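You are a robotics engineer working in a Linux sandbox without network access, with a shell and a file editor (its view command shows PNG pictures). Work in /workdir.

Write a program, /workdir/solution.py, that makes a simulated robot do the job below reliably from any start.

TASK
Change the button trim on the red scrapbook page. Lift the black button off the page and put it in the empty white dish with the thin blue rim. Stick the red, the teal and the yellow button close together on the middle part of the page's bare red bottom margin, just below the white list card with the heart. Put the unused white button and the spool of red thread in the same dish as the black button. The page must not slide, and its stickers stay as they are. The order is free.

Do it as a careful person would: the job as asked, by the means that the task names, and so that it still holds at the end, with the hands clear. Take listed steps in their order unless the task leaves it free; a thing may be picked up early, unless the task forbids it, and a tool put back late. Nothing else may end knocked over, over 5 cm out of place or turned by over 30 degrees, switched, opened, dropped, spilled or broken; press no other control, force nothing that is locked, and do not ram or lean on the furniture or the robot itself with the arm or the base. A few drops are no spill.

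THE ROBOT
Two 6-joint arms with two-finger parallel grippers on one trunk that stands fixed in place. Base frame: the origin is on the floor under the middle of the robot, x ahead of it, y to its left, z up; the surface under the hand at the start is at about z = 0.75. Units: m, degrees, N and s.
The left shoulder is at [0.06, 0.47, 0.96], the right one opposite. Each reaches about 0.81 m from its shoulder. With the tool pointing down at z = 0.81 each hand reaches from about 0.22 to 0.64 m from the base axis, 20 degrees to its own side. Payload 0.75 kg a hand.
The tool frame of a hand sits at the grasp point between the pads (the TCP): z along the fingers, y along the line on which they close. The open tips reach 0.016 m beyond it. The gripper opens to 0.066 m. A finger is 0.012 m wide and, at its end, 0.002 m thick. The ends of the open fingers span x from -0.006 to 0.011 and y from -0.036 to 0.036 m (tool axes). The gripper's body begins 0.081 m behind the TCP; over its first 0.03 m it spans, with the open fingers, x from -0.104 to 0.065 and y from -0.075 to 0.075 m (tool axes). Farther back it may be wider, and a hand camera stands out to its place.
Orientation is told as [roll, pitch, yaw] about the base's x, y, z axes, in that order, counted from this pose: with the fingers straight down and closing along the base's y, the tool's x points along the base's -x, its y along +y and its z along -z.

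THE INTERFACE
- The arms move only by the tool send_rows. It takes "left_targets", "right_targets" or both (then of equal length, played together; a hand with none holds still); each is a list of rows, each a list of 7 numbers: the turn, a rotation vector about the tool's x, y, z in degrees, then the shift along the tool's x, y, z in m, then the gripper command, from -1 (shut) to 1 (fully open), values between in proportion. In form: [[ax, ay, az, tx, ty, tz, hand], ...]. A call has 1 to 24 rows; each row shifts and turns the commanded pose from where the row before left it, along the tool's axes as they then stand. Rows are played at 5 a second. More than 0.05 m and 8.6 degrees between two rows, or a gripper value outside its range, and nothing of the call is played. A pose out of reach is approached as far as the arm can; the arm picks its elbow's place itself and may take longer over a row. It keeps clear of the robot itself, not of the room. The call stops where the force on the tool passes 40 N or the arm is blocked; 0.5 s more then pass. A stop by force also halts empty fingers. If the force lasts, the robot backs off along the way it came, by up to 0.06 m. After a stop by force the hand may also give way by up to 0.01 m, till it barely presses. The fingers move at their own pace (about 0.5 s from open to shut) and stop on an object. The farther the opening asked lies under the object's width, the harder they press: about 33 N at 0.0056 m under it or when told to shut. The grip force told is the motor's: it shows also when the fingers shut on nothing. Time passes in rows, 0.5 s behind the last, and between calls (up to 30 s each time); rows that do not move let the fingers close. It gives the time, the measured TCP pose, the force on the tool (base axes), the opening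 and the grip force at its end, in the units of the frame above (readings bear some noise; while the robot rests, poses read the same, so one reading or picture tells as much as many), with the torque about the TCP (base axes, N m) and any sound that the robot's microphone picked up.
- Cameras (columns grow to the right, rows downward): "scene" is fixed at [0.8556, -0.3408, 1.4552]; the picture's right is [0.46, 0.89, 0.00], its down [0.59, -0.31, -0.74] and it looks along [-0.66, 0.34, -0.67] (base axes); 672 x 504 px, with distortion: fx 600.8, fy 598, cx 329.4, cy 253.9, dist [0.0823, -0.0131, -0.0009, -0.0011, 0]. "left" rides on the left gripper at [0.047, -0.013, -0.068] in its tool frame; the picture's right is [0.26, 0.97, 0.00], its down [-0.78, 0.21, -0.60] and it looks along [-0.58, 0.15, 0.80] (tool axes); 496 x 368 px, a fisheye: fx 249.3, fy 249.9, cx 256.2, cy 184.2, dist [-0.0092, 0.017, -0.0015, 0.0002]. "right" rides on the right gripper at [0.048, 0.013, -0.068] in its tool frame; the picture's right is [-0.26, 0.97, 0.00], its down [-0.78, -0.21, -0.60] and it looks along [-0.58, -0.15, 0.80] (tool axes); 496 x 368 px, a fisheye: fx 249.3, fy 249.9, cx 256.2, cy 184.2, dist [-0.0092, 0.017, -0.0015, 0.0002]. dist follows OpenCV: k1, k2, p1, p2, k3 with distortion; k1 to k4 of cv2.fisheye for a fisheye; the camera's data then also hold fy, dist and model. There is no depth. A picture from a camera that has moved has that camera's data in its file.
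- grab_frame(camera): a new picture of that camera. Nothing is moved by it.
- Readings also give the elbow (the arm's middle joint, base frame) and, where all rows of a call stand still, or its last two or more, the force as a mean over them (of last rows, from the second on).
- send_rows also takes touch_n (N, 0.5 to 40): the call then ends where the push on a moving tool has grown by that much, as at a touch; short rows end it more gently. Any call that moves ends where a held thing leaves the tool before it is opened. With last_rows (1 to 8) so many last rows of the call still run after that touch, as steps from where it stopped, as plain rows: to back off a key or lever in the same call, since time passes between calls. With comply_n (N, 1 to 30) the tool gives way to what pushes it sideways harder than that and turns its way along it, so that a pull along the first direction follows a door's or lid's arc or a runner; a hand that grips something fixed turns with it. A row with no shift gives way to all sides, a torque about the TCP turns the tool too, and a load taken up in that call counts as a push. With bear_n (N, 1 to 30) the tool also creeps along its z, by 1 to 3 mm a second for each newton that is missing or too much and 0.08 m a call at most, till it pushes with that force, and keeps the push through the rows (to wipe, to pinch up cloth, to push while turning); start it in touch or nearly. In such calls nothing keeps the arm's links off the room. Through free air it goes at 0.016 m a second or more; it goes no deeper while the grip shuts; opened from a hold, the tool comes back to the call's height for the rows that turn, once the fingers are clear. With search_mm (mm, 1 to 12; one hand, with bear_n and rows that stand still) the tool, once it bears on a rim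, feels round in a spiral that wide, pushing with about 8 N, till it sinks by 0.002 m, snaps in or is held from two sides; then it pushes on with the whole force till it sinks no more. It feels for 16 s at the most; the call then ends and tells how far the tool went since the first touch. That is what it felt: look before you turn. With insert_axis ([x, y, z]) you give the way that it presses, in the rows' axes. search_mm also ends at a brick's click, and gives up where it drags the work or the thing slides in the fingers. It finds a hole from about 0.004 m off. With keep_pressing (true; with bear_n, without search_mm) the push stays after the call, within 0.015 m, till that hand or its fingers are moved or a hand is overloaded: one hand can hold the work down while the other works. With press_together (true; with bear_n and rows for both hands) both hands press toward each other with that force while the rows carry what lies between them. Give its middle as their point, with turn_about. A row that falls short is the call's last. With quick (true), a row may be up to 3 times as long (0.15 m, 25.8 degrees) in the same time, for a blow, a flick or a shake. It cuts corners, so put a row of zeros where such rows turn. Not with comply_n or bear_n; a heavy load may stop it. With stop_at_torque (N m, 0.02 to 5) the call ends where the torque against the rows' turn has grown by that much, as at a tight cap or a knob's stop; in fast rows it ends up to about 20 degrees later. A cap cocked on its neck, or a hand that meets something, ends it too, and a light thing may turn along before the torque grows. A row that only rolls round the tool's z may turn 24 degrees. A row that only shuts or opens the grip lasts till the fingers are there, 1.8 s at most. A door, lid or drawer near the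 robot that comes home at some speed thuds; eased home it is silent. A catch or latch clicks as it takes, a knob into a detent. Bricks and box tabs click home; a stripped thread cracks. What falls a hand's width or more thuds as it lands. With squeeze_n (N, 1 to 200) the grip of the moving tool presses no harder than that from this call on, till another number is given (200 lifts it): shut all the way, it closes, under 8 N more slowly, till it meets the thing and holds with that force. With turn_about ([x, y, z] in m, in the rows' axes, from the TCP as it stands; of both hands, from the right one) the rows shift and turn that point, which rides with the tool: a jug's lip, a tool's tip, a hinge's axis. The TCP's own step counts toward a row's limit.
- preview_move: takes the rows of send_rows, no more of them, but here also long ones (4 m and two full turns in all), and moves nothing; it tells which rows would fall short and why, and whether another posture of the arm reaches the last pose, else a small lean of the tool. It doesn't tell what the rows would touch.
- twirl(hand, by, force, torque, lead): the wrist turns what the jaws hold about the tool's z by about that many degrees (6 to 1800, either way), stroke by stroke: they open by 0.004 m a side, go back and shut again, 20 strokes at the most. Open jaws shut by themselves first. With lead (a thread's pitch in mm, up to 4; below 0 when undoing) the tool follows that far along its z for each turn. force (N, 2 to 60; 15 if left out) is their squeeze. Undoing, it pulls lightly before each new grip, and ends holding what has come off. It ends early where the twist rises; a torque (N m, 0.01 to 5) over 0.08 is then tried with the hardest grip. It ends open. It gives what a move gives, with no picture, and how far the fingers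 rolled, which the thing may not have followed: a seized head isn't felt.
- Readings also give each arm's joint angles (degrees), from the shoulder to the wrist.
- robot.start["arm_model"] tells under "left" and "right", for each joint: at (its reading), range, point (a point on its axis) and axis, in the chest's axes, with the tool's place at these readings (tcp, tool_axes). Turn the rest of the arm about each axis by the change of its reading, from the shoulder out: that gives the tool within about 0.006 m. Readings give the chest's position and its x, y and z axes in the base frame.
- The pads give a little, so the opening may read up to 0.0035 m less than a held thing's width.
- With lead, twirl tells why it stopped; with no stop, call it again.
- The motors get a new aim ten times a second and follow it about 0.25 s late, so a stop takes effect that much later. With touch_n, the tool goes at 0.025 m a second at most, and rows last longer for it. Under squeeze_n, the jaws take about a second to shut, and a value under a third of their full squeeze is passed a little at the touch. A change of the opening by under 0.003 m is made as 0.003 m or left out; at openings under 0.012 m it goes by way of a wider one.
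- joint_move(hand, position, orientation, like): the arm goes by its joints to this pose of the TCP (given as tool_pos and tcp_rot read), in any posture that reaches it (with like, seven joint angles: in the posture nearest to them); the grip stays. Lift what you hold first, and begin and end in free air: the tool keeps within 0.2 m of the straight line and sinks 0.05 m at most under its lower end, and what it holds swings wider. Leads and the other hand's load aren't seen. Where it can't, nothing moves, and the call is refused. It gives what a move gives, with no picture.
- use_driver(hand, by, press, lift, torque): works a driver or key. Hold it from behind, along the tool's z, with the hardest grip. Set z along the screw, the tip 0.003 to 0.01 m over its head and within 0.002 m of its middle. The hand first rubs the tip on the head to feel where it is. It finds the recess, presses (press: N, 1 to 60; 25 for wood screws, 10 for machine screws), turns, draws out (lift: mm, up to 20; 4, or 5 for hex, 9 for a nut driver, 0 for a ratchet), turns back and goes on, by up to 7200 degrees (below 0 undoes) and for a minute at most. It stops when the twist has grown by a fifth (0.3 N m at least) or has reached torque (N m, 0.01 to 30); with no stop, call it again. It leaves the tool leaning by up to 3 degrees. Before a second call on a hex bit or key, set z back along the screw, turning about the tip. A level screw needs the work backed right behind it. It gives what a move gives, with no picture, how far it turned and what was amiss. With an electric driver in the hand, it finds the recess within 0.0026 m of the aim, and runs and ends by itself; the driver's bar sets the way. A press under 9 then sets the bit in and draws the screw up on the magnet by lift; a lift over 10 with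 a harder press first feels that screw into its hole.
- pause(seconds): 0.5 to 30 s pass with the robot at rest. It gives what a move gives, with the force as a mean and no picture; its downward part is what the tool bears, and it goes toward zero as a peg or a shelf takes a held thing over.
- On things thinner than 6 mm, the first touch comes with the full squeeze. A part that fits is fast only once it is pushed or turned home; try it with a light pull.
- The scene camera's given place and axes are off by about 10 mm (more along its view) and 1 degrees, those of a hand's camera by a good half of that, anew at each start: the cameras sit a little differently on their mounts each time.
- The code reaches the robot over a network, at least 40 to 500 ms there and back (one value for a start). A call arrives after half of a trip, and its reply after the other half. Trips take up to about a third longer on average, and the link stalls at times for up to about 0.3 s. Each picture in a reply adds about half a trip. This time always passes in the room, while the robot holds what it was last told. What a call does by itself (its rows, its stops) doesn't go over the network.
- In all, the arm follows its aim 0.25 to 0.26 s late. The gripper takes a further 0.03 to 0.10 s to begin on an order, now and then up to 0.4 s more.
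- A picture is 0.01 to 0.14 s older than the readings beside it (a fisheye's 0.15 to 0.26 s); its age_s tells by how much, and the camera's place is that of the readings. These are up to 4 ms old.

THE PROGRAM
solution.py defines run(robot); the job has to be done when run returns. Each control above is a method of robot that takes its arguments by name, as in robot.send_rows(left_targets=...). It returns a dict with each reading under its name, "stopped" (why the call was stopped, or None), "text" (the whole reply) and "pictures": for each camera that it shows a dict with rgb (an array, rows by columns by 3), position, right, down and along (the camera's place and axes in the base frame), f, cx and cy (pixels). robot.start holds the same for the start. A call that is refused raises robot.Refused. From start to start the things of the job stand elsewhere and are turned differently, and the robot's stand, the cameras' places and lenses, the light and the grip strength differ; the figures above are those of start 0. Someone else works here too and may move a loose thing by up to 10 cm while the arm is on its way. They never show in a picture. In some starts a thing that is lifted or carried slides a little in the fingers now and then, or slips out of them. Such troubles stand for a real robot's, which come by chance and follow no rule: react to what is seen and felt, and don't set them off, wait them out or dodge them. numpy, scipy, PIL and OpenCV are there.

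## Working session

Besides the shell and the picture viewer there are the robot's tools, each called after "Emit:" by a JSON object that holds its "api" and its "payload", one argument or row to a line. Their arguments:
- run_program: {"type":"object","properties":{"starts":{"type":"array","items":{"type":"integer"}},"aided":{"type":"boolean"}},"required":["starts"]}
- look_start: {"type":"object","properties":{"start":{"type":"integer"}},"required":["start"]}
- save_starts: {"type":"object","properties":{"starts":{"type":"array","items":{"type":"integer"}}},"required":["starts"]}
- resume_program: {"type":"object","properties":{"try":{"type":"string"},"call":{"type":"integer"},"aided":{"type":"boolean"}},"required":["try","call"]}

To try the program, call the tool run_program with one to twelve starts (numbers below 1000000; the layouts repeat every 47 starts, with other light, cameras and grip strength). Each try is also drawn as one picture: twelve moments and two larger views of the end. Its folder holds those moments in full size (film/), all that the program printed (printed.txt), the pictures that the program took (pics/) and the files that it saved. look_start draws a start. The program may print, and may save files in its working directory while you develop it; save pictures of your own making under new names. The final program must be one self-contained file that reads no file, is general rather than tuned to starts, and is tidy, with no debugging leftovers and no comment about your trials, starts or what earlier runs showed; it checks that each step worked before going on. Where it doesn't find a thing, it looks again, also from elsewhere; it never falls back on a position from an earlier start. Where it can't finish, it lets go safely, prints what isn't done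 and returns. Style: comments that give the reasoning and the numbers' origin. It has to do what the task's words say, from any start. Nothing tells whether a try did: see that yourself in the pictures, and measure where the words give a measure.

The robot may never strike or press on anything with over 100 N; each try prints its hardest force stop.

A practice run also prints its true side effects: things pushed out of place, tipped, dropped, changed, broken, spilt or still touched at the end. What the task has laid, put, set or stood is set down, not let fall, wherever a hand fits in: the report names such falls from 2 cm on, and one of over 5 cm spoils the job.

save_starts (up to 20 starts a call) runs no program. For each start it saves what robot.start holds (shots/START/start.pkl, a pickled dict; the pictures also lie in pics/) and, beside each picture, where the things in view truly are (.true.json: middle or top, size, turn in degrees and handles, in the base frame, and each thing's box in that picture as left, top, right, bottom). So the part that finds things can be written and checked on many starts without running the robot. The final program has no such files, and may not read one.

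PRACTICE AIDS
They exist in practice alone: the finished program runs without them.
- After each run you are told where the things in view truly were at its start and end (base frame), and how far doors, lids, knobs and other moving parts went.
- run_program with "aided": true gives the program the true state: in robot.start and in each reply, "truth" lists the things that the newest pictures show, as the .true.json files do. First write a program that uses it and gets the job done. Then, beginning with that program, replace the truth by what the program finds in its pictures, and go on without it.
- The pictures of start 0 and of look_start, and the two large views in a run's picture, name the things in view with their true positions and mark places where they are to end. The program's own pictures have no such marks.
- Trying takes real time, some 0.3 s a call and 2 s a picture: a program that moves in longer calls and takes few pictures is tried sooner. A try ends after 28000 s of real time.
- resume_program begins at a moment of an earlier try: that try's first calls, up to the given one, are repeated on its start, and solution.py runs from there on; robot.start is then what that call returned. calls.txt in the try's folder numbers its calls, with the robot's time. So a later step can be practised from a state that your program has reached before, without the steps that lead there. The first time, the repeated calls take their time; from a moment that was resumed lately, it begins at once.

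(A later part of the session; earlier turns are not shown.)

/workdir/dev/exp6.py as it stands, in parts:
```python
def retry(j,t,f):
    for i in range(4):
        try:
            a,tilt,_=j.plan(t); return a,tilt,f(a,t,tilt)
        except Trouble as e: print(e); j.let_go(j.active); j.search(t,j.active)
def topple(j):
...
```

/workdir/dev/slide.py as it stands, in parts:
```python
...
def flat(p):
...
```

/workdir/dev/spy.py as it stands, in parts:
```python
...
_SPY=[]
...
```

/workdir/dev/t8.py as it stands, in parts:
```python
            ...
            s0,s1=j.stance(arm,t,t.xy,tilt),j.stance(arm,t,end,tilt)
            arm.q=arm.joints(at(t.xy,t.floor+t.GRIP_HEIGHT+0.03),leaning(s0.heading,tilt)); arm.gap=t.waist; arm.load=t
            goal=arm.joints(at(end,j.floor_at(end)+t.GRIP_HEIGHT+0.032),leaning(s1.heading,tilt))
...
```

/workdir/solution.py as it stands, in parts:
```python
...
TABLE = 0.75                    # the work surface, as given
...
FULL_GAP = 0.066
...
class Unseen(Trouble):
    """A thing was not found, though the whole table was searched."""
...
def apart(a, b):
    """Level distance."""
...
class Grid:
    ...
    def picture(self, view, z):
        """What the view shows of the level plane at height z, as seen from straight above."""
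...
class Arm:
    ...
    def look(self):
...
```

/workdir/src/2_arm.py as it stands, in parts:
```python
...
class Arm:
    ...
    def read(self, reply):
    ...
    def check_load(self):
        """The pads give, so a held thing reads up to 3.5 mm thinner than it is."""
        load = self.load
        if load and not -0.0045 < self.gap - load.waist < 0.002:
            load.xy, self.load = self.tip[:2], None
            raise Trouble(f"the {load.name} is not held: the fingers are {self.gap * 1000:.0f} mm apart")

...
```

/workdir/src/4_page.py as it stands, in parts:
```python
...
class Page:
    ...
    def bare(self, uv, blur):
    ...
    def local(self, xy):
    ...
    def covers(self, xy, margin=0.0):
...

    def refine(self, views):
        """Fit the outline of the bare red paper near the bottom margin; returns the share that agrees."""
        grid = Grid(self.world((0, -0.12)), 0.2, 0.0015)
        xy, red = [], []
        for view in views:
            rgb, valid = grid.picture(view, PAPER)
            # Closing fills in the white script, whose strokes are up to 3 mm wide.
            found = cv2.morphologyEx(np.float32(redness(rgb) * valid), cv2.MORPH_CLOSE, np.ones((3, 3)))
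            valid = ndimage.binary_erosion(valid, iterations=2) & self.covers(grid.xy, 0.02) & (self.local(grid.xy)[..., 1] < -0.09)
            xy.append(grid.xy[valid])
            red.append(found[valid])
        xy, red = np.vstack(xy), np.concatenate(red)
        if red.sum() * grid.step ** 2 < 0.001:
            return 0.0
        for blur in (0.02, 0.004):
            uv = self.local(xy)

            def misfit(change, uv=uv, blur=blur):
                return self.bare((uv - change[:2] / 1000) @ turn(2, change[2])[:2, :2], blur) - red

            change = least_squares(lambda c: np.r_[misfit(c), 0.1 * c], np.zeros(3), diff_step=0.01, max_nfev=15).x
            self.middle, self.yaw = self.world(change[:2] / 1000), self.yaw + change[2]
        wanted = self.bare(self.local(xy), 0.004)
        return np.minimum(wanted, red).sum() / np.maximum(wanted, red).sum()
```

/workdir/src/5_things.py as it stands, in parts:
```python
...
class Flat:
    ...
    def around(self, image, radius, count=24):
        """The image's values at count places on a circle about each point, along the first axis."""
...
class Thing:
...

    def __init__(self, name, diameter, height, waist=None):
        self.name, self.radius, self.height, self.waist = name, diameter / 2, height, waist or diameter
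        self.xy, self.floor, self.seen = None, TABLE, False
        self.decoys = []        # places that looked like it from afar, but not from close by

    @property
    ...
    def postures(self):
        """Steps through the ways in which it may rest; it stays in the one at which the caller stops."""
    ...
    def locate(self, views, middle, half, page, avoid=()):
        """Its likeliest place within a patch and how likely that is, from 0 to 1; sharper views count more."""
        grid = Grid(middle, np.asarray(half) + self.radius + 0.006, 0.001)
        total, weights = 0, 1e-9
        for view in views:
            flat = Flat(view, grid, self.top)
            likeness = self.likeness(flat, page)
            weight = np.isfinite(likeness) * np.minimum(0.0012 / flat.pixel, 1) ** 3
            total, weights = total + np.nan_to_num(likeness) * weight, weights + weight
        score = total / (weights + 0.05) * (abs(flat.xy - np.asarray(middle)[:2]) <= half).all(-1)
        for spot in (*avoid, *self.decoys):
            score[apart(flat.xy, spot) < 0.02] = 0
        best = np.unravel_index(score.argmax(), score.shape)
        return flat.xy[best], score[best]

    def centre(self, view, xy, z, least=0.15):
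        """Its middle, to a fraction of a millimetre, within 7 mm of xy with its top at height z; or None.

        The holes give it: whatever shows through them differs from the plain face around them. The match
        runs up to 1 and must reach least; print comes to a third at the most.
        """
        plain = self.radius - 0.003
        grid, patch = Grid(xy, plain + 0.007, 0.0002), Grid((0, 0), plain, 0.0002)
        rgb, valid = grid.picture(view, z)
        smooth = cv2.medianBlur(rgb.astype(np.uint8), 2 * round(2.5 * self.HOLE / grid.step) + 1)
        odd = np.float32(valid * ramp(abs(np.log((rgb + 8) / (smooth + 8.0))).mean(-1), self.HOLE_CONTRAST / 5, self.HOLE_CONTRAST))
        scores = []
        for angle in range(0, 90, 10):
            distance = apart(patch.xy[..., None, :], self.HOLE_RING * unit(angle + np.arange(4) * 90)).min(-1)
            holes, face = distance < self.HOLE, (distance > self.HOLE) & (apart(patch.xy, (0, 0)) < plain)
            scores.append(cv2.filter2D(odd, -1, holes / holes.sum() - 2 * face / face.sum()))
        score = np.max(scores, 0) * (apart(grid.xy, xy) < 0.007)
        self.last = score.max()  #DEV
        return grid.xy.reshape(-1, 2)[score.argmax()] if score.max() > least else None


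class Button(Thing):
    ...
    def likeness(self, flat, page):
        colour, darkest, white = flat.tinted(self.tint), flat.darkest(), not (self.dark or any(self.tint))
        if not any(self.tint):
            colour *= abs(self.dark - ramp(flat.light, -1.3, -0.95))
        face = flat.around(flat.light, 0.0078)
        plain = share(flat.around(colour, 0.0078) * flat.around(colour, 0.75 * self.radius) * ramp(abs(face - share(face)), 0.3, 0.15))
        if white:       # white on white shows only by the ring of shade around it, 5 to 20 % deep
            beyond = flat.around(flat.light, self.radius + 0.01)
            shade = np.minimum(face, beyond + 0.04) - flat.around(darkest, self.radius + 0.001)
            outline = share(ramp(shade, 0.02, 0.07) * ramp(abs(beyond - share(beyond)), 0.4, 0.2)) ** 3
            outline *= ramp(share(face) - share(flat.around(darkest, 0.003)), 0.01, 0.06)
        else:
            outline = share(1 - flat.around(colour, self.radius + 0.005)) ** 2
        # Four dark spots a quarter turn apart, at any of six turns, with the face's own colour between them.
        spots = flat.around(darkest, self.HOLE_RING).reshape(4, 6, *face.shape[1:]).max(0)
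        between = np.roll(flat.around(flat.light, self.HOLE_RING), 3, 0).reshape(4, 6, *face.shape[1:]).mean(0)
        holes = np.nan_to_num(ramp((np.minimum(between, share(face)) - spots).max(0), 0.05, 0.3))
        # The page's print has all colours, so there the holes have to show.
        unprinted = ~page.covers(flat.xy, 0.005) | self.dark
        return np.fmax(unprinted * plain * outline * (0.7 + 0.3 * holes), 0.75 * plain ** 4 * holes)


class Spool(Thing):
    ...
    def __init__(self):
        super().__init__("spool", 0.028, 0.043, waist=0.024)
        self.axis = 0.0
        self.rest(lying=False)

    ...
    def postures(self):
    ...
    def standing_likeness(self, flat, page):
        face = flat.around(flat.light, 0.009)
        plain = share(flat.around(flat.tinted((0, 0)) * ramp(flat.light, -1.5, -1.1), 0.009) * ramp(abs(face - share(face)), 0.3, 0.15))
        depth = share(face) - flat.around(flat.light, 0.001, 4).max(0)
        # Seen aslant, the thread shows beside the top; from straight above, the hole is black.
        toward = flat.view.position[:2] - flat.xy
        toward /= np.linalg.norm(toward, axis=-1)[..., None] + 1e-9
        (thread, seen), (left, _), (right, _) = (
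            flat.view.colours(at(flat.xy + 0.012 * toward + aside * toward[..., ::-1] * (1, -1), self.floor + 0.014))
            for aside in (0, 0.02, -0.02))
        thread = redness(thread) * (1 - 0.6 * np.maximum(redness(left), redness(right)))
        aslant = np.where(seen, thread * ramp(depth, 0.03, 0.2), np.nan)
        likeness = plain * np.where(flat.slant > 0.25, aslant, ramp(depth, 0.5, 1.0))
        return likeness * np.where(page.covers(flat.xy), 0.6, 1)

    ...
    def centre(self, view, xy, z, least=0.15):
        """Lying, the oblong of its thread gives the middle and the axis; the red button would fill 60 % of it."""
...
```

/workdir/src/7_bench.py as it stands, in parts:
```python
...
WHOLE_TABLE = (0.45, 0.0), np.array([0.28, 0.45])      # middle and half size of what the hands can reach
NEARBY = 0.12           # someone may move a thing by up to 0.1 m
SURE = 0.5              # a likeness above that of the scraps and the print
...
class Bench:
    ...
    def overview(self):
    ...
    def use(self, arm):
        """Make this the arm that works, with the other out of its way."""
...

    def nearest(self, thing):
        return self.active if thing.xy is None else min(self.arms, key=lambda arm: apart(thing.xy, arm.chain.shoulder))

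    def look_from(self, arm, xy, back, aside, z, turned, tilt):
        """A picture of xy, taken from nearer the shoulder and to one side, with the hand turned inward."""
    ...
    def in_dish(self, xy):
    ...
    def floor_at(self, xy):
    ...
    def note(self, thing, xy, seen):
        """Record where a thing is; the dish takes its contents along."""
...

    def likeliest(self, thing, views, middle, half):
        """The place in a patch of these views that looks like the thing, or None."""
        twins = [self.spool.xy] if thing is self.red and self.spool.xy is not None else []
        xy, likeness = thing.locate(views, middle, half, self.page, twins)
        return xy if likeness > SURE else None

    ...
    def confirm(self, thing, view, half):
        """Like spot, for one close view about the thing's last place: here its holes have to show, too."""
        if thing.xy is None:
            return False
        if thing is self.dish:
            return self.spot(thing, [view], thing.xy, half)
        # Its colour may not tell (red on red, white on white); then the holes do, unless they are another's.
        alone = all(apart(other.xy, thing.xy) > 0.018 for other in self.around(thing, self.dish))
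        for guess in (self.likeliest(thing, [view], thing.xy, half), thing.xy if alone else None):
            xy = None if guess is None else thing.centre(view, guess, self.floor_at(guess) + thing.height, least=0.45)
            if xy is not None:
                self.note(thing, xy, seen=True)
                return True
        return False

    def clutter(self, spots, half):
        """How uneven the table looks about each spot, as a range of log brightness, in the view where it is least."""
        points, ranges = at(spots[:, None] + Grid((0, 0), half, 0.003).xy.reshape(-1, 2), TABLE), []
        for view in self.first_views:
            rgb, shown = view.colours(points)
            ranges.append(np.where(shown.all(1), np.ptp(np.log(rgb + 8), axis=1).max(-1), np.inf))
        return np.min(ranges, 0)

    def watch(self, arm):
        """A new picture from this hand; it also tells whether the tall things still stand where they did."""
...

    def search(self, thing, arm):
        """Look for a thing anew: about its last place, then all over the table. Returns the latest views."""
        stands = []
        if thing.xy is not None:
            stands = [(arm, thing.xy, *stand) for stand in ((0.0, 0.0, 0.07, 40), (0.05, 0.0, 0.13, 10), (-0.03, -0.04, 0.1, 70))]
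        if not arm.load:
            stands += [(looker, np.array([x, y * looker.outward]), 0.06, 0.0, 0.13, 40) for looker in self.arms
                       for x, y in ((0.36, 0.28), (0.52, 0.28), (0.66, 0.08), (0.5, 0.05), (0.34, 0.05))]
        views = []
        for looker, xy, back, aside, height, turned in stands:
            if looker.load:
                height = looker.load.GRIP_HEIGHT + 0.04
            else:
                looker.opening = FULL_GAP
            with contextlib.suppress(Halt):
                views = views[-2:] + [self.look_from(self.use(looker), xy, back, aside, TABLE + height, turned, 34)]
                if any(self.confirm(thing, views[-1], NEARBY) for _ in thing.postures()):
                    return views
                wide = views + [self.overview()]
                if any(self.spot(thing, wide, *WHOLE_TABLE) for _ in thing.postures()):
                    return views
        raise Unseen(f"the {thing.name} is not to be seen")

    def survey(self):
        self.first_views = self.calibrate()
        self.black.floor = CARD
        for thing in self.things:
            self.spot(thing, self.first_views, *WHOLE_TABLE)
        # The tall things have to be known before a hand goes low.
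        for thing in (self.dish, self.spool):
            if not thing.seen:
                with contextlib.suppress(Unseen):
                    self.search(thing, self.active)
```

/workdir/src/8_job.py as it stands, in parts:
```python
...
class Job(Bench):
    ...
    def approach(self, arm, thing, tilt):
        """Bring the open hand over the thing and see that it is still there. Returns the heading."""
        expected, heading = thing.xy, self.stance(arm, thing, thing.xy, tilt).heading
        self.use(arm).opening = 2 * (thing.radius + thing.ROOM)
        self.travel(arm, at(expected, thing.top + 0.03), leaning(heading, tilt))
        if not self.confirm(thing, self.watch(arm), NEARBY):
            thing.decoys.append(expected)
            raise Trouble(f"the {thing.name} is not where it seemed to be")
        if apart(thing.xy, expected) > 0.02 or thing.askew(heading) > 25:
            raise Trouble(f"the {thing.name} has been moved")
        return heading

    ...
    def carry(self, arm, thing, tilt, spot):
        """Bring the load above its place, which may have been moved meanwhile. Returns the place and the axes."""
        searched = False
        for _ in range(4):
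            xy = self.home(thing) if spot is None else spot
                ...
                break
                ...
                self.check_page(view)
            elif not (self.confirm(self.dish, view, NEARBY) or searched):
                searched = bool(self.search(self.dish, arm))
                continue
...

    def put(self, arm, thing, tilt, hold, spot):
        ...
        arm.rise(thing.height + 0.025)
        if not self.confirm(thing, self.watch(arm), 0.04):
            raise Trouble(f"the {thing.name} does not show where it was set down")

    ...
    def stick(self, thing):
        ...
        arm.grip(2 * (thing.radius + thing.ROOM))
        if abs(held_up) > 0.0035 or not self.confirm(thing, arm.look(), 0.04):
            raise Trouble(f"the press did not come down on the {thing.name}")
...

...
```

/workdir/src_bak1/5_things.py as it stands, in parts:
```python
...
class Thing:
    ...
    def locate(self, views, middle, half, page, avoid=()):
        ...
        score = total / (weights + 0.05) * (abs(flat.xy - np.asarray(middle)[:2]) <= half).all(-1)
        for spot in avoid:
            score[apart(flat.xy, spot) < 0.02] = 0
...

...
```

```bash
cd /workdir && grep -n "waist" src/*.py && python3 - <<'EOF'
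def sub(f,a,b):
    s=open(f).read(); assert s.count(a)==1,(f,a,s.count(a)); open(f,'w').write(s.replace(a,b))
f='src/2_arm.py'
sub(f,'''        """The pads give, so a held thing reads up to 3.5 mm thinner than it is."""
        load = self.load
        if load and not -0.0045 < self.gap - load.waist < 0.002:''','''        """The pads give, so a held thing reads up to 3.5 mm thinner than it is."""
        load = self.load
        if load and not load.widths[0] - 0.0045 < self.gap < load.widths[1] + 0.002:''')
f='src/4_page.py'
sub(f,'''    def refine(self''','''    def blank(self, xy):
        """Off the page or on its bare bottom margin: elsewhere the print is full of white things with dark spots."""
        uv = self.local(xy)
        return ~self.covers(xy) | ((self.bare(uv, 0.002) > 0.5) & (uv[..., 1] < -0.1))

    def refine(self''')
f='src/5_things.py'
sub(f,'''    def __init__(self, name, diameter, height, waist=None):
        self.name, self.radius, self.height, self.waist = name, diameter / 2, height, waist or diameter
''','''    dark = False

    def __init__(self, name, diameter, height):
        self.name, self.radius, self.height = name, diameter / 2, height
        self.widths = diameter, diameter        # the least and the most that the jaws may find of it
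''')
sub(f,'''        super().__init__("spool", 0.028, 0.043, waist=0.024)
        self.axis = 0.0
''','''        super().__init__("spool", 0.028, 0.043)
        self.widths, self.axis = (0.017, 0.028), 0.0        # the jaws sink into the thread as far as its core
''')
sub(f,"return likeness * np.where(page.covers(flat.xy), 0.6, 1)","return likeness * np.where(page.covers(flat.xy), 0.6, 1) * page.blank(flat.xy)")
sub(f,'''        return np.fmax(unprinted * plain * outline * (0.7 + 0.3 * holes), 0.75 * plain ** 4 * holes)''',
'''        likeness = np.fmax(unprinted * plain * outline * (0.7 + 0.3 * holes), 0.75 * plain ** 4 * holes)
        return likeness * page.blank(flat.xy) if white else likeness''')
sub(f,"runs up to 1 and must reach least; print comes to a third at the most.","runs up to 1 and must reach least.")
f='src/7_bench.py'
sub(f,'''        for guess in (self.likeliest(thing, [view], thing.xy, half), thing.xy if alone else None):
            xy = None if guess is None else thing.centre(view, guess, self.floor_at(guess) + thing.height, least=0.45)
''','''        # Holes match by 0.7 and more, scraps by a third; black on black they may be as faint as that.
        for guess, least in ((self.likeliest(thing, [view], thing.xy, half), 0.2 if thing.dark else 0.55),
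                             (thing.xy if alone else None, 0.55)):
            xy = None if guess is None else thing.centre(view, guess, self.floor_at(guess) + thing.height, least)
''')
sub(f,'''        raise Unseen(f"the {thing.name} is not to be seen")''','''        thing.decoys.clear()        # one of them may have been the thing after all
        raise Unseen(f"the {thing.name} is not to be seen")''')
EOF
sed -i 's/arm.gap=t.waist/arm.gap=t.widths[1]/' dev/t8.py; grep -n "white" runs/020_start7/out.txt | head -20 | cut -c1-120; cat src/*.py dev/exp6.py dev/dbg.py > solution.py
```

```text
src/2_arm.py:137:        if load and not -0.0045 < self.gap - load.waist < 0.002:
src/5_things.py:52:    def __init__(self, name, diameter, height, waist=None):
src/5_things.py:53:        self.name, self.radius, self.height, self.waist = name, diameter / 2, height, waist or diameter
src/5_things.py:152:        super().__init__("spool", 0.028, 0.043, waist=0.024)
6:  28    62   locate white button [601. 353.] 0.54 n13
33:  55   153 PLAN white button left tilt 32 relay None
34:  57   161   locate white button [564. 286.] 0.49 n1
35:  57   161   centre white button dNone 0.31
36:  57   161 PRINT the white button is not where it seemed to be
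37:  60   167   locate white button [602. 450.] 0.30 n1
38:  60   167   centre white button dNone 0.33
39:  61   167   locate white button [ 365. -329.] 0.80 n2
40:  61   167 PLAN white button right tilt 32 relay None
42:  64   178   locate white button [ 362. -330.] 0.95 n1
43:  64   178   centre white button d[0.2 1.2] 0.89
44:  66   181   centre white button d[ 0.2 -0.2] 0.87
47:  74   193   centre white button d[-0.2  0.2] 0.91
49:  76   198 TOOK white button hold [-1.1 -0.   1.8]
55:  80   206   centre white button d[ 0.  -0.6] 0.56
61:  87   217   locate white button [269.9 -31.1] 0.71 n1
62:  87   217   centre white button d[1.4 1.4] 0.92
63:  87   217 PUT white button at [271.3 -29.7] uv [  42.7 -369.9] dish [ 14.3 -14.7]
158: 232   494   locate white button [271.3 -29.7] 0.71 n1
159: 232   494   centre white button d[ 0.2 -0.2] 0.92
```

Emit:
{"api": "run_program", "payload": {
  "starts": [7,10]
}}

```text
start 7: the program ran to its end; ended at 647 s after 293 calls; force stops 0; side effects: none; picture: runs/021_start7/film.png
truly, at the start (base frame, m): self-adhesive button middle [0.571, 0.025, 0.754], turned -70.0 degrees; bead dish middle [0.262, -0.016, 0.762], turned -36.0 degrees; self-adhesive button middle [0.275, 0.16, 0.753], turned -20.0 degrees; page bottom margin top [0.518, 0.005, 0.75], turned -95.0 degrees; self-adhesive button middle [0.409, 0.097, 0.753], turned -86.0 degrees; self-adhesive button middle [0.409, -0.115, 0.753], turned 60.0 degrees; self-adhesive button middle [0.367, -0.329, 0.753], turned 90.0 degrees; thread spool middle [0.291, -0.236, 0.771], turned 5.0 degrees; film strip paper middle [0.543, 0.29, 0.75], its own corners [[0.516, 0.298, 0.75], [0.527, 0.266, 0.75], [0.57, 0.281, 0.75], [0.56, 0.314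, 0.75]], 100% lying open; paper camera middle [0.543, 0.312, 0.752], its own corners [[0.525, 0.334, 0.752], [0.514, 0.308, 0.752], [0.561, 0.29, 0.752], [0.572, 0.315, 0.753]], 100% lying open; black paper offcut middle [0.516, 0.336, 0.75], its own corners [[0.475, 0.343, 0.75], [0.508, 0.301, 0.75], [0.554, 0.325, 0.75], [0.526, 0.377, 0.75]], 100% lying open; paper pennant middle [0.546, 0.317, 0.752], its own corners [[0.533, 0.317, 0.752], [0.533, 0.315, 0.752], [0.563, 0.305, 0.753], [0.554, 0.331, 0.752]], 100% lying open; small paper flag middle [0.524, 0.343, 0.752], its own corners [[0.52, 0.341, 0.752], [0.52, 0.339, 0.752], [0.528, 0.336, 0.752], [0.527, 0.357, 0.752]], 100% lying open; paper label middle [0.519, 0.358, 0.752], its own corners [[0.519, 0.372, 0.752], [0.514, 0.345, 0.752], [0.519, 0.343, 0.752], [0.524, 0.371, 0.752]], 100% lying open; paper word strip middle [0.51, 0.364, 0.751], its own corners [[0.508, 0.378, 0.751], [0.507, 0.35, 0.751], [0.512, 0.349, 0.751], [0.513, 0.378, 0.751]], 100% lying open; paper film frame middle [0.582, 0.306, 0.753], its own corners [[0.567, 0.312, 0.752], [0.571, 0.294, 0.752], [0.596, 0.301, 0.753], [0.592, 0.319, 0.753]], 100% lying open
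truly, at the end (base frame, m): self-adhesive button middle [0.279, -0.001, 0.76], turned -175.0 degrees; bead dish middle [0.262, -0.016, 0.762], turned -37.0 degrees; self-adhesive button middle [0.275, 0.16, 0.753], turned -20.0 degrees; page bottom margin top [0.518, 0.005, 0.75], turned -95.0 degrees; self-adhesive button middle [0.409, 0.097, 0.753], turned -86.0 degrees; self-adhesive button middle [0.409, -0.115, 0.753], turned 60.0 degrees; self-adhesive button middle [0.278, -0.028, 0.761], turned 141.0 degrees; thread spool middle [0.264, -0.021, 0.775], turned 20.0 degrees; paper word strip middle [0.51, 0.364, 0.751], its own corners [[0.508, 0.378, 0.751], [0.507, 0.35, 0.751], [0.512, 0.349, 0.751], [0.513, 0.378, 0.751]], 100% lying open; paper label middle [0.519, 0.358, 0.752], its own corners [[0.519, 0.372, 0.752], [0.514, 0.345, 0.752], [0.519, 0.343, 0.752], [0.524, 0.371, 0.752]], 100% lying open; black paper offcut middle [0.516, 0.336, 0.75], its own corners [[0.475, 0.343, 0.75], [0.508, 0.301, 0.75], [0.554, 0.325, 0.75], [0.526, 0.377, 0.75]], 100% lying open; small paper flag middle [0.524, 0.343, 0.752], its own corners [[0.52, 0.341, 0.752], [0.52, 0.339, 0.752], [0.528, 0.336, 0.752], [0.527, 0.357, 0.752]], 100% lying open; starry paper card middle [0.538, 0.376, 0.751], its own corners [[0.517, 0.411, 0.751], [0.512, 0.336, 0.751], [0.56, 0.341, 0.752], [0.562, 0.416, 0.752]], 100% lying open; white tape roll middle [0.544, 0.368, 0.757], turned -90.0 degrees; seat ticket middle [0.542, 0.361, 0.752], its own corners [[0.53, 0.383, 0.752], [0.535, 0.336, 0.752], [0.552, 0.339, 0.752], [0.551, 0.386, 0.752]], 100% lying open; paper ticket middle [0.545, 0.369, 0.752], its own corners [[0.526, 0.377, 0.752], [0.545, 0.347, 0.752], [0.564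, 0.36, 0.753], [0.544, 0.39, 0.752]], 100% lying open
the white button has been moved
no hand has room to reach the white button and its place
no hand has room to reach the white button and its place
no hand has room to reach the white button and its place
no hand has room to reach the white button and its place
no hand has room to reach the white button and its place
no hand has room to reach the white button and its place
no hand has room to reach the white button and its place
no hand has room to reach the white button and its place
no hand has room to reach the white button and its place
no hand has room to reach the white button and its place
no hand has room to reach the white button and its place
no hand has room to reach the white button and its place
Not done: white button.

start 10: the program ran to its end; ended at 294 s after 141 calls; force stops 0; side effects: none; picture: runs/021_start10/film.png
truly, at the start (base frame, m): self-adhesive button middle [0.571, 0.125, 0.754], turned -70.0 degrees; bead dish middle [0.358, 0.075, 0.762], turned 141.0 degrees; self-adhesive button middle [0.227, 0.264, 0.753], turned -51.0 degrees; page bottom margin top [0.518, 0.104, 0.75], turned -95.0 degrees; self-adhesive button middle [0.328, 0.262, 0.753], turned -145.0 degrees; self-adhesive button middle [0.425, -0.034, 0.753], turned 174.0 degrees; self-adhesive button middle [0.361, -0.139, 0.753], turned 70.0 degrees; thread spool middle [0.223, -0.092, 0.771], turned -64.0 degrees; film strip paper middle [0.543, 0.39, 0.75], its own corners [[0.516, 0.398, 0.75], [0.527, 0.366, 0.75], [0.57, 0.381, 0.75], [0.56, 0.413, 0.75]], 100% lying open; black paper offcut middle [0.516, 0.436, 0.75], its own corners [[0.475, 0.442, 0.75], [0.508, 0.401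, 0.75], [0.554, 0.425, 0.75], [0.526, 0.477, 0.75]], 100% lying open; paper camera middle [0.543, 0.412, 0.752], its own corners [[0.525, 0.434, 0.752], [0.514, 0.408, 0.752], [0.561, 0.389, 0.752], [0.572, 0.415, 0.753]], 100% lying open; paper label middle [0.519, 0.458, 0.752], its own corners [[0.519, 0.472, 0.752], [0.514, 0.445, 0.752], [0.519, 0.443, 0.752], [0.524, 0.471, 0.752]], 100% lying open; white tape roll middle [0.545, 0.468, 0.757], turned -90.0 degrees; seat ticket middle [0.542, 0.461, 0.752], its own corners [[0.53, 0.483, 0.752], [0.536, 0.436, 0.752], [0.552, 0.439, 0.752], [0.551, 0.486, 0.752]], 100% lying open; paper ticket middle [0.545, 0.469, 0.752], its own corners [[0.526, 0.477, 0.752], [0.546, 0.447, 0.752], [0.564, 0.46, 0.753], [0.544, 0.49, 0.752]], 100% lying open; round paper tag middle [0.577, 0.429, 0.753], its own corners [[0.558, 0.448, 0.752], [0.558, 0.408, 0.753], [0.597, 0.41, 0.754], [0.597, 0.451, 0.753]], 100% lying open
truly, at the end (base frame, m): self-adhesive button middle [0.376, 0.088, 0.76], turned 174.0 degrees; bead dish middle [0.358, 0.075, 0.762], turned 141.0 degrees; self-adhesive button middle [0.227, 0.264, 0.753], turned -51.0 degrees; page bottom margin top [0.518, 0.104, 0.75], turned -95.0 degrees; self-adhesive button middle [0.328, 0.262, 0.753], turned -145.0 degrees; self-adhesive button middle [0.425, -0.034, 0.753], turned 174.0 degrees; self-adhesive button middle [0.372, 0.061, 0.761], turned 82.0 degrees; thread spool middle [0.349, 0.082, 0.779], turned -76.0 degrees; black paper offcut middle [0.516, 0.436, 0.75], its own corners [[0.475, 0.442, 0.75], [0.508, 0.401, 0.75], [0.554, 0.425, 0.75], [0.526, 0.477, 0.75]], 100% lying open; paper label middle [0.519, 0.458, 0.752], its own corners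 [[0.519, 0.472, 0.752], [0.514, 0.445, 0.752], [0.519, 0.443, 0.752], [0.524, 0.471, 0.752]], 100% lying open; paper camera middle [0.543, 0.412, 0.752], its own corners [[0.525, 0.434, 0.752], [0.514, 0.408, 0.752], [0.561, 0.389, 0.752], [0.572, 0.415, 0.753]], 100% lying open; white tape roll middle [0.545, 0.468, 0.757], turned -90.0 degrees; starry paper card middle [0.538, 0.476, 0.751], its own corners [[0.517, 0.511, 0.751], [0.513, 0.436, 0.751], [0.56, 0.441, 0.752], [0.562, 0.516, 0.752]], 100% lying open; film strip paper middle [0.543, 0.39, 0.75], its own corners [[0.516, 0.398, 0.75], [0.527, 0.366, 0.75], [0.57, 0.381, 0.75], [0.56, 0.413, 0.75]], 100% lying open; card strip middle [0.53, -0.515, 0.75], turned -93.0 degrees; sheet of clear wrapping film middle [0.567, 0.455, 0.751], its own corners [[0.518, 0.533, 0.75], [0.499, 0.394, 0.75], [0.616, 0.375, 0.752], [0.634, 0.52, 0.753]], 100% lying open
The job is done.
```

```bash
cd /workdir && grep -n -A48 "PUT spool" runs/021_start7/out.txt | cut -c1-120
```

```text
98: 134   298 PUT spool at [260.5 -21.7] uv [  35.3 -381.7] dish [ 1.5 -4.7]
99- 136   301   locate dish [258. -16.] 0.68 n1
100- 136   301   locate spool [257.5 -22.7] 0.73 n1
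101- 136   301   locate black button [275.8  -1.1] 0.81 n1
102- 136   301   centre black button d[ 0.1 -0.1] 0.80
103- 136   301   locate white button [289.1 -23.7] 0.31 n1
104- 136   301   centre white button dNone 0.27
105- 138   304   locate white button [257.1 -49.7] 0.17 n1
106- 138   304   centre white button dNone 0.35
107- 139   304   locate white button [569. 273.] 0.53 n2
108- 139   304   locate red button [235. 121.] 0.00 n1
109- 139   304   centre red button dNone 0.00
110- 142   315   locate red button [273. 157.] 0.95 n1
111- 142   315   centre red button d[-0.1  1.1] 0.81
112- 142   315   locate teal button [405.  95.] 0.95 n1
113- 142   315   centre teal button d[0.3 0.7] 0.82
114- 142   315   locate yellow button [ 366. -154.] 0.00 n1
115- 142   315   centre yellow button dNone 0.00
116- 145   324   locate yellow button [ 404. -114.] 0.95 n1
117- 145   324   centre yellow button d[ 1.6 -1. ] 0.90
118- 145   324 PRINT no hand has room to reach the white button and its place
119- 147   329   locate white button [602. 200.] 0.00 n1
120- 147   329   centre white button dNone 0.00
121- 148   329   locate white button [617. 295.] 0.46 n2
122- 150   335   locate white button [524. 276.] 0.31 n1
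123- 150   335   centre white button dNone 0.22
124- 151   335   locate white button [617. 295.] 0.45 n3
125- 153   340   locate white button [522. 202.] 0.00 n1
126- 153   340   centre white button dNone 0.00
127- 154   340   locate white button [617. 295.] 0.47 n4
128- 157   351   locate white button [570. 296.] 0.36 n1
129- 157   351   centre white button dNone 0.14
130- 158   351   locate white button [617. 295.] 0.46 n4
131- 160   357   locate white button [602. 352.] 0.71 n1
132- 160   357   centre white button dNone 0.49
133- 160   357   centre white button dNone 0.14
134- 161   357   locate white button [601. 351.] 0.53 n4
135- 161   357 PRINT no hand has room to reach the white button and its place
136- 163   363   locate white button [566. 284.] 0.71 n1
137- 163   363   centre white button dNone 0.39
138- 163   363   centre white button dNone 0.32
139- 164   363   locate white button [715. 317.] 0.33 n2
140- 166   369   locate white button [604. 354.] 0.69 n1
141- 166   369   centre white button dNone 0.42
142- 166   369   centre white button dNone 0.42
143- 167   369   locate white button [603. 353.] 0.39 n3
144- 169   374   locate white button [602. 352.] 0.44 n1
145- 169   374   centre white button dNone 0.29
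146- 170   374   locate white button [603. 353.] 0.42 n4
```

```bash
cd /workdir && python3 - <<'EOF'
def sub(f,a,b):
    s=open(f).read(); assert s.count(a)==1,(f,a,s.count(a)); open(f,'w').write(s.replace(a,b))
f='src/5_things.py'
sub(f,'''        self.decoys = []        # places that looked like it from afar, but not from close by
''','')
sub(f,'for spot in (*avoid, *self.decoys):','for spot in avoid:')
f='src/7_bench.py'
s=open(f).read()
a=s.index('    def likeliest('); b=s.index('    def clutter(')
s=s[:a]+'''    def likeliest(self, thing, views, middle, half, decoys=()):
        """The place in a patch of these views that looks like the thing, or None."""
        twins = [self.spool.xy] if thing is self.red and self.spool.xy is not None else []
        xy, likeness = thing.locate(views, middle, half, self.page, [*twins, *decoys])
        return xy if likeness > SURE else None

    def spot(self, thing, views, middle, half):
        """Look for a thing in a patch of these views and note its place; tells whether it was there."""
        xy = self.likeliest(thing, views, middle, half)
        if xy is not None:
            self.note(thing, xy, seen=True)
        return xy is not None

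    def confirm(self, thing, view, middle, half):
        """Like spot, for one close view: here the thing's holes have to show, too."""
        if thing is self.dish:
            return self.spot(thing, [view], middle, half)
        # Its colour may not tell (red on red, white on white); then the holes do, unless they are another's.
        alone = middle is thing.xy and all(apart(other.xy, middle) > 0.018 for other in self.around(thing, self.dish))
        # Holes match by 0.7 and more, print on scraps by up to 0.5; black on black they may be fainter than that.
        for guess, least in ((self.likeliest(thing, [view], middle, half), 0.2 if thing.dark else 0.6),
                             (middle if alone else None, 0.6)):
            xy = None if guess is None else thing.centre(view, guess, self.floor_at(guess) + thing.height, least)
            if xy is not None:
                self.note(thing, xy, seen=True)
                return True
        return False

'''+s[b:]
a=s.index('    def search('); b=s.index('    def survey(')
s=s[:a]+'''    def examine(self, thing, xy):
        """Close pictures about xy from up to three sides. Returns the one that shows the thing, or None."""
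        arm = self.active
        if not arm.load:
            arm = self.use(min(self.arms, key=lambda arm: apart(xy, arm.chain.shoulder) - 0.1 * (arm is self.active)))
            arm.opening = FULL_GAP
        for back, aside, height, turned in ((0.0, 0.0, 0.07, 40), (0.05, 0.0, 0.13, 10), (-0.03, -0.04, 0.1, 70)):
            z = TABLE + (arm.load.GRIP_HEIGHT + 0.04 if arm.load else height)
            with contextlib.suppress(Halt):
                view = self.look_from(arm, xy, back, aside, z, turned, 34)
                if any(self.confirm(thing, view, xy, NEARBY) for _ in thing.postures()):
                    return view
        return None

    def leads(self, thing):
        """Places where a thing may be: its last, then what looks like it from afar as the hands scan the table."""
        tried, views = [], []
        if thing.xy is not None:
            tried.append(thing.xy)
            yield thing.xy
        stands = itertools.product(self.arms, ((0.36, 0.28), (0.52, 0.28), (0.66, 0.08), (0.5, 0.05), (0.34, 0.05)))
        for arm, (x, y) in [(None, (0, 0)), *(() if self.active.load else stands)]:
            if arm:
                self.use(arm).opening = FULL_GAP
                with contextlib.suppress(Halt):
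                    views = views[-2:] + [self.look_from(arm, np.array([x, y * arm.outward]), 0.06, 0.0, TABLE + 0.13, 40, 34)]
            wide = views + [self.overview()]
            for xy in [self.likeliest(thing, wide, *WHOLE_TABLE, tried) for _ in thing.postures()]:
                if xy is not None:
                    tried.append(xy)
                    yield xy

    def search(self, thing):
        """Look for a thing anew, till a close picture shows it. Returns that picture."""
        for xy in self.leads(thing):
            view = self.examine(thing, xy)
            if view:
                return view
        raise Unseen(f"the {thing.name} is not to be seen")

'''+s[b:]
open(f,'w').write(s)
sub(f,'self.search(thing, self.active)','self.search(thing)')
sub(f,'''    def nearest(self, thing):
        return self.active if thing.xy is None else min(self.arms, key=lambda arm: apart(thing.xy, arm.chain.shoulder))

''','')
f='src/8_job.py'
sub(f,'''        if not self.confirm(thing, self.watch(arm), NEARBY):
            thing.decoys.append(expected)
''','''        if not self.confirm(thing, self.watch(arm), thing.xy, NEARBY):
''')
sub(f,'''self.confirm(self.dish, view, NEARBY) or searched):
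                searched = bool(self.search(self.dish, arm))''','''self.confirm(self.dish, view, self.dish.xy, NEARBY) or searched):
                searched = bool(self.search(self.dish))''')
sub(f,'self.confirm(thing, self.watch(arm), 0.04)','self.confirm(thing, self.watch(arm), thing.xy, 0.04)')
sub(f,'self.confirm(thing, arm.look(), 0.04)','self.confirm(thing, arm.look(), thing.xy, 0.04)')
sub(f,'self.search(thing, self.active)','self.search(thing)')
sub(f,'''        views = []
        for thing in self.things:
            if not any(self.confirm(thing, view, 0.02) for view in views):
                thing.seen = False
                with contextlib.suppress(Trouble):
                    views = self.search(thing, self.nearest(thing))
''','''        views = []
        for thing in self.around():
            covered = self.spool.lying and self.in_dish(self.spool.xy) and isinstance(thing, Button) and self.in_dish(thing.xy)
            if not (covered or any(self.confirm(thing, view, thing.xy, 0.02) for view in views[-1:])):
                thing.seen = False
                with contextlib.suppress(Trouble):
                    views.append(self.search(thing))
''')
EOF
sed -i 's/j.search(t,j.active)/j.search(t)/' dev/exp6.py; cat src/*.py dev/dbg.py dev/spy.py > solution.py; python3 -c "
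import ast;ast.parse(open('solution.py').read())"
```

```text
(no output)
```

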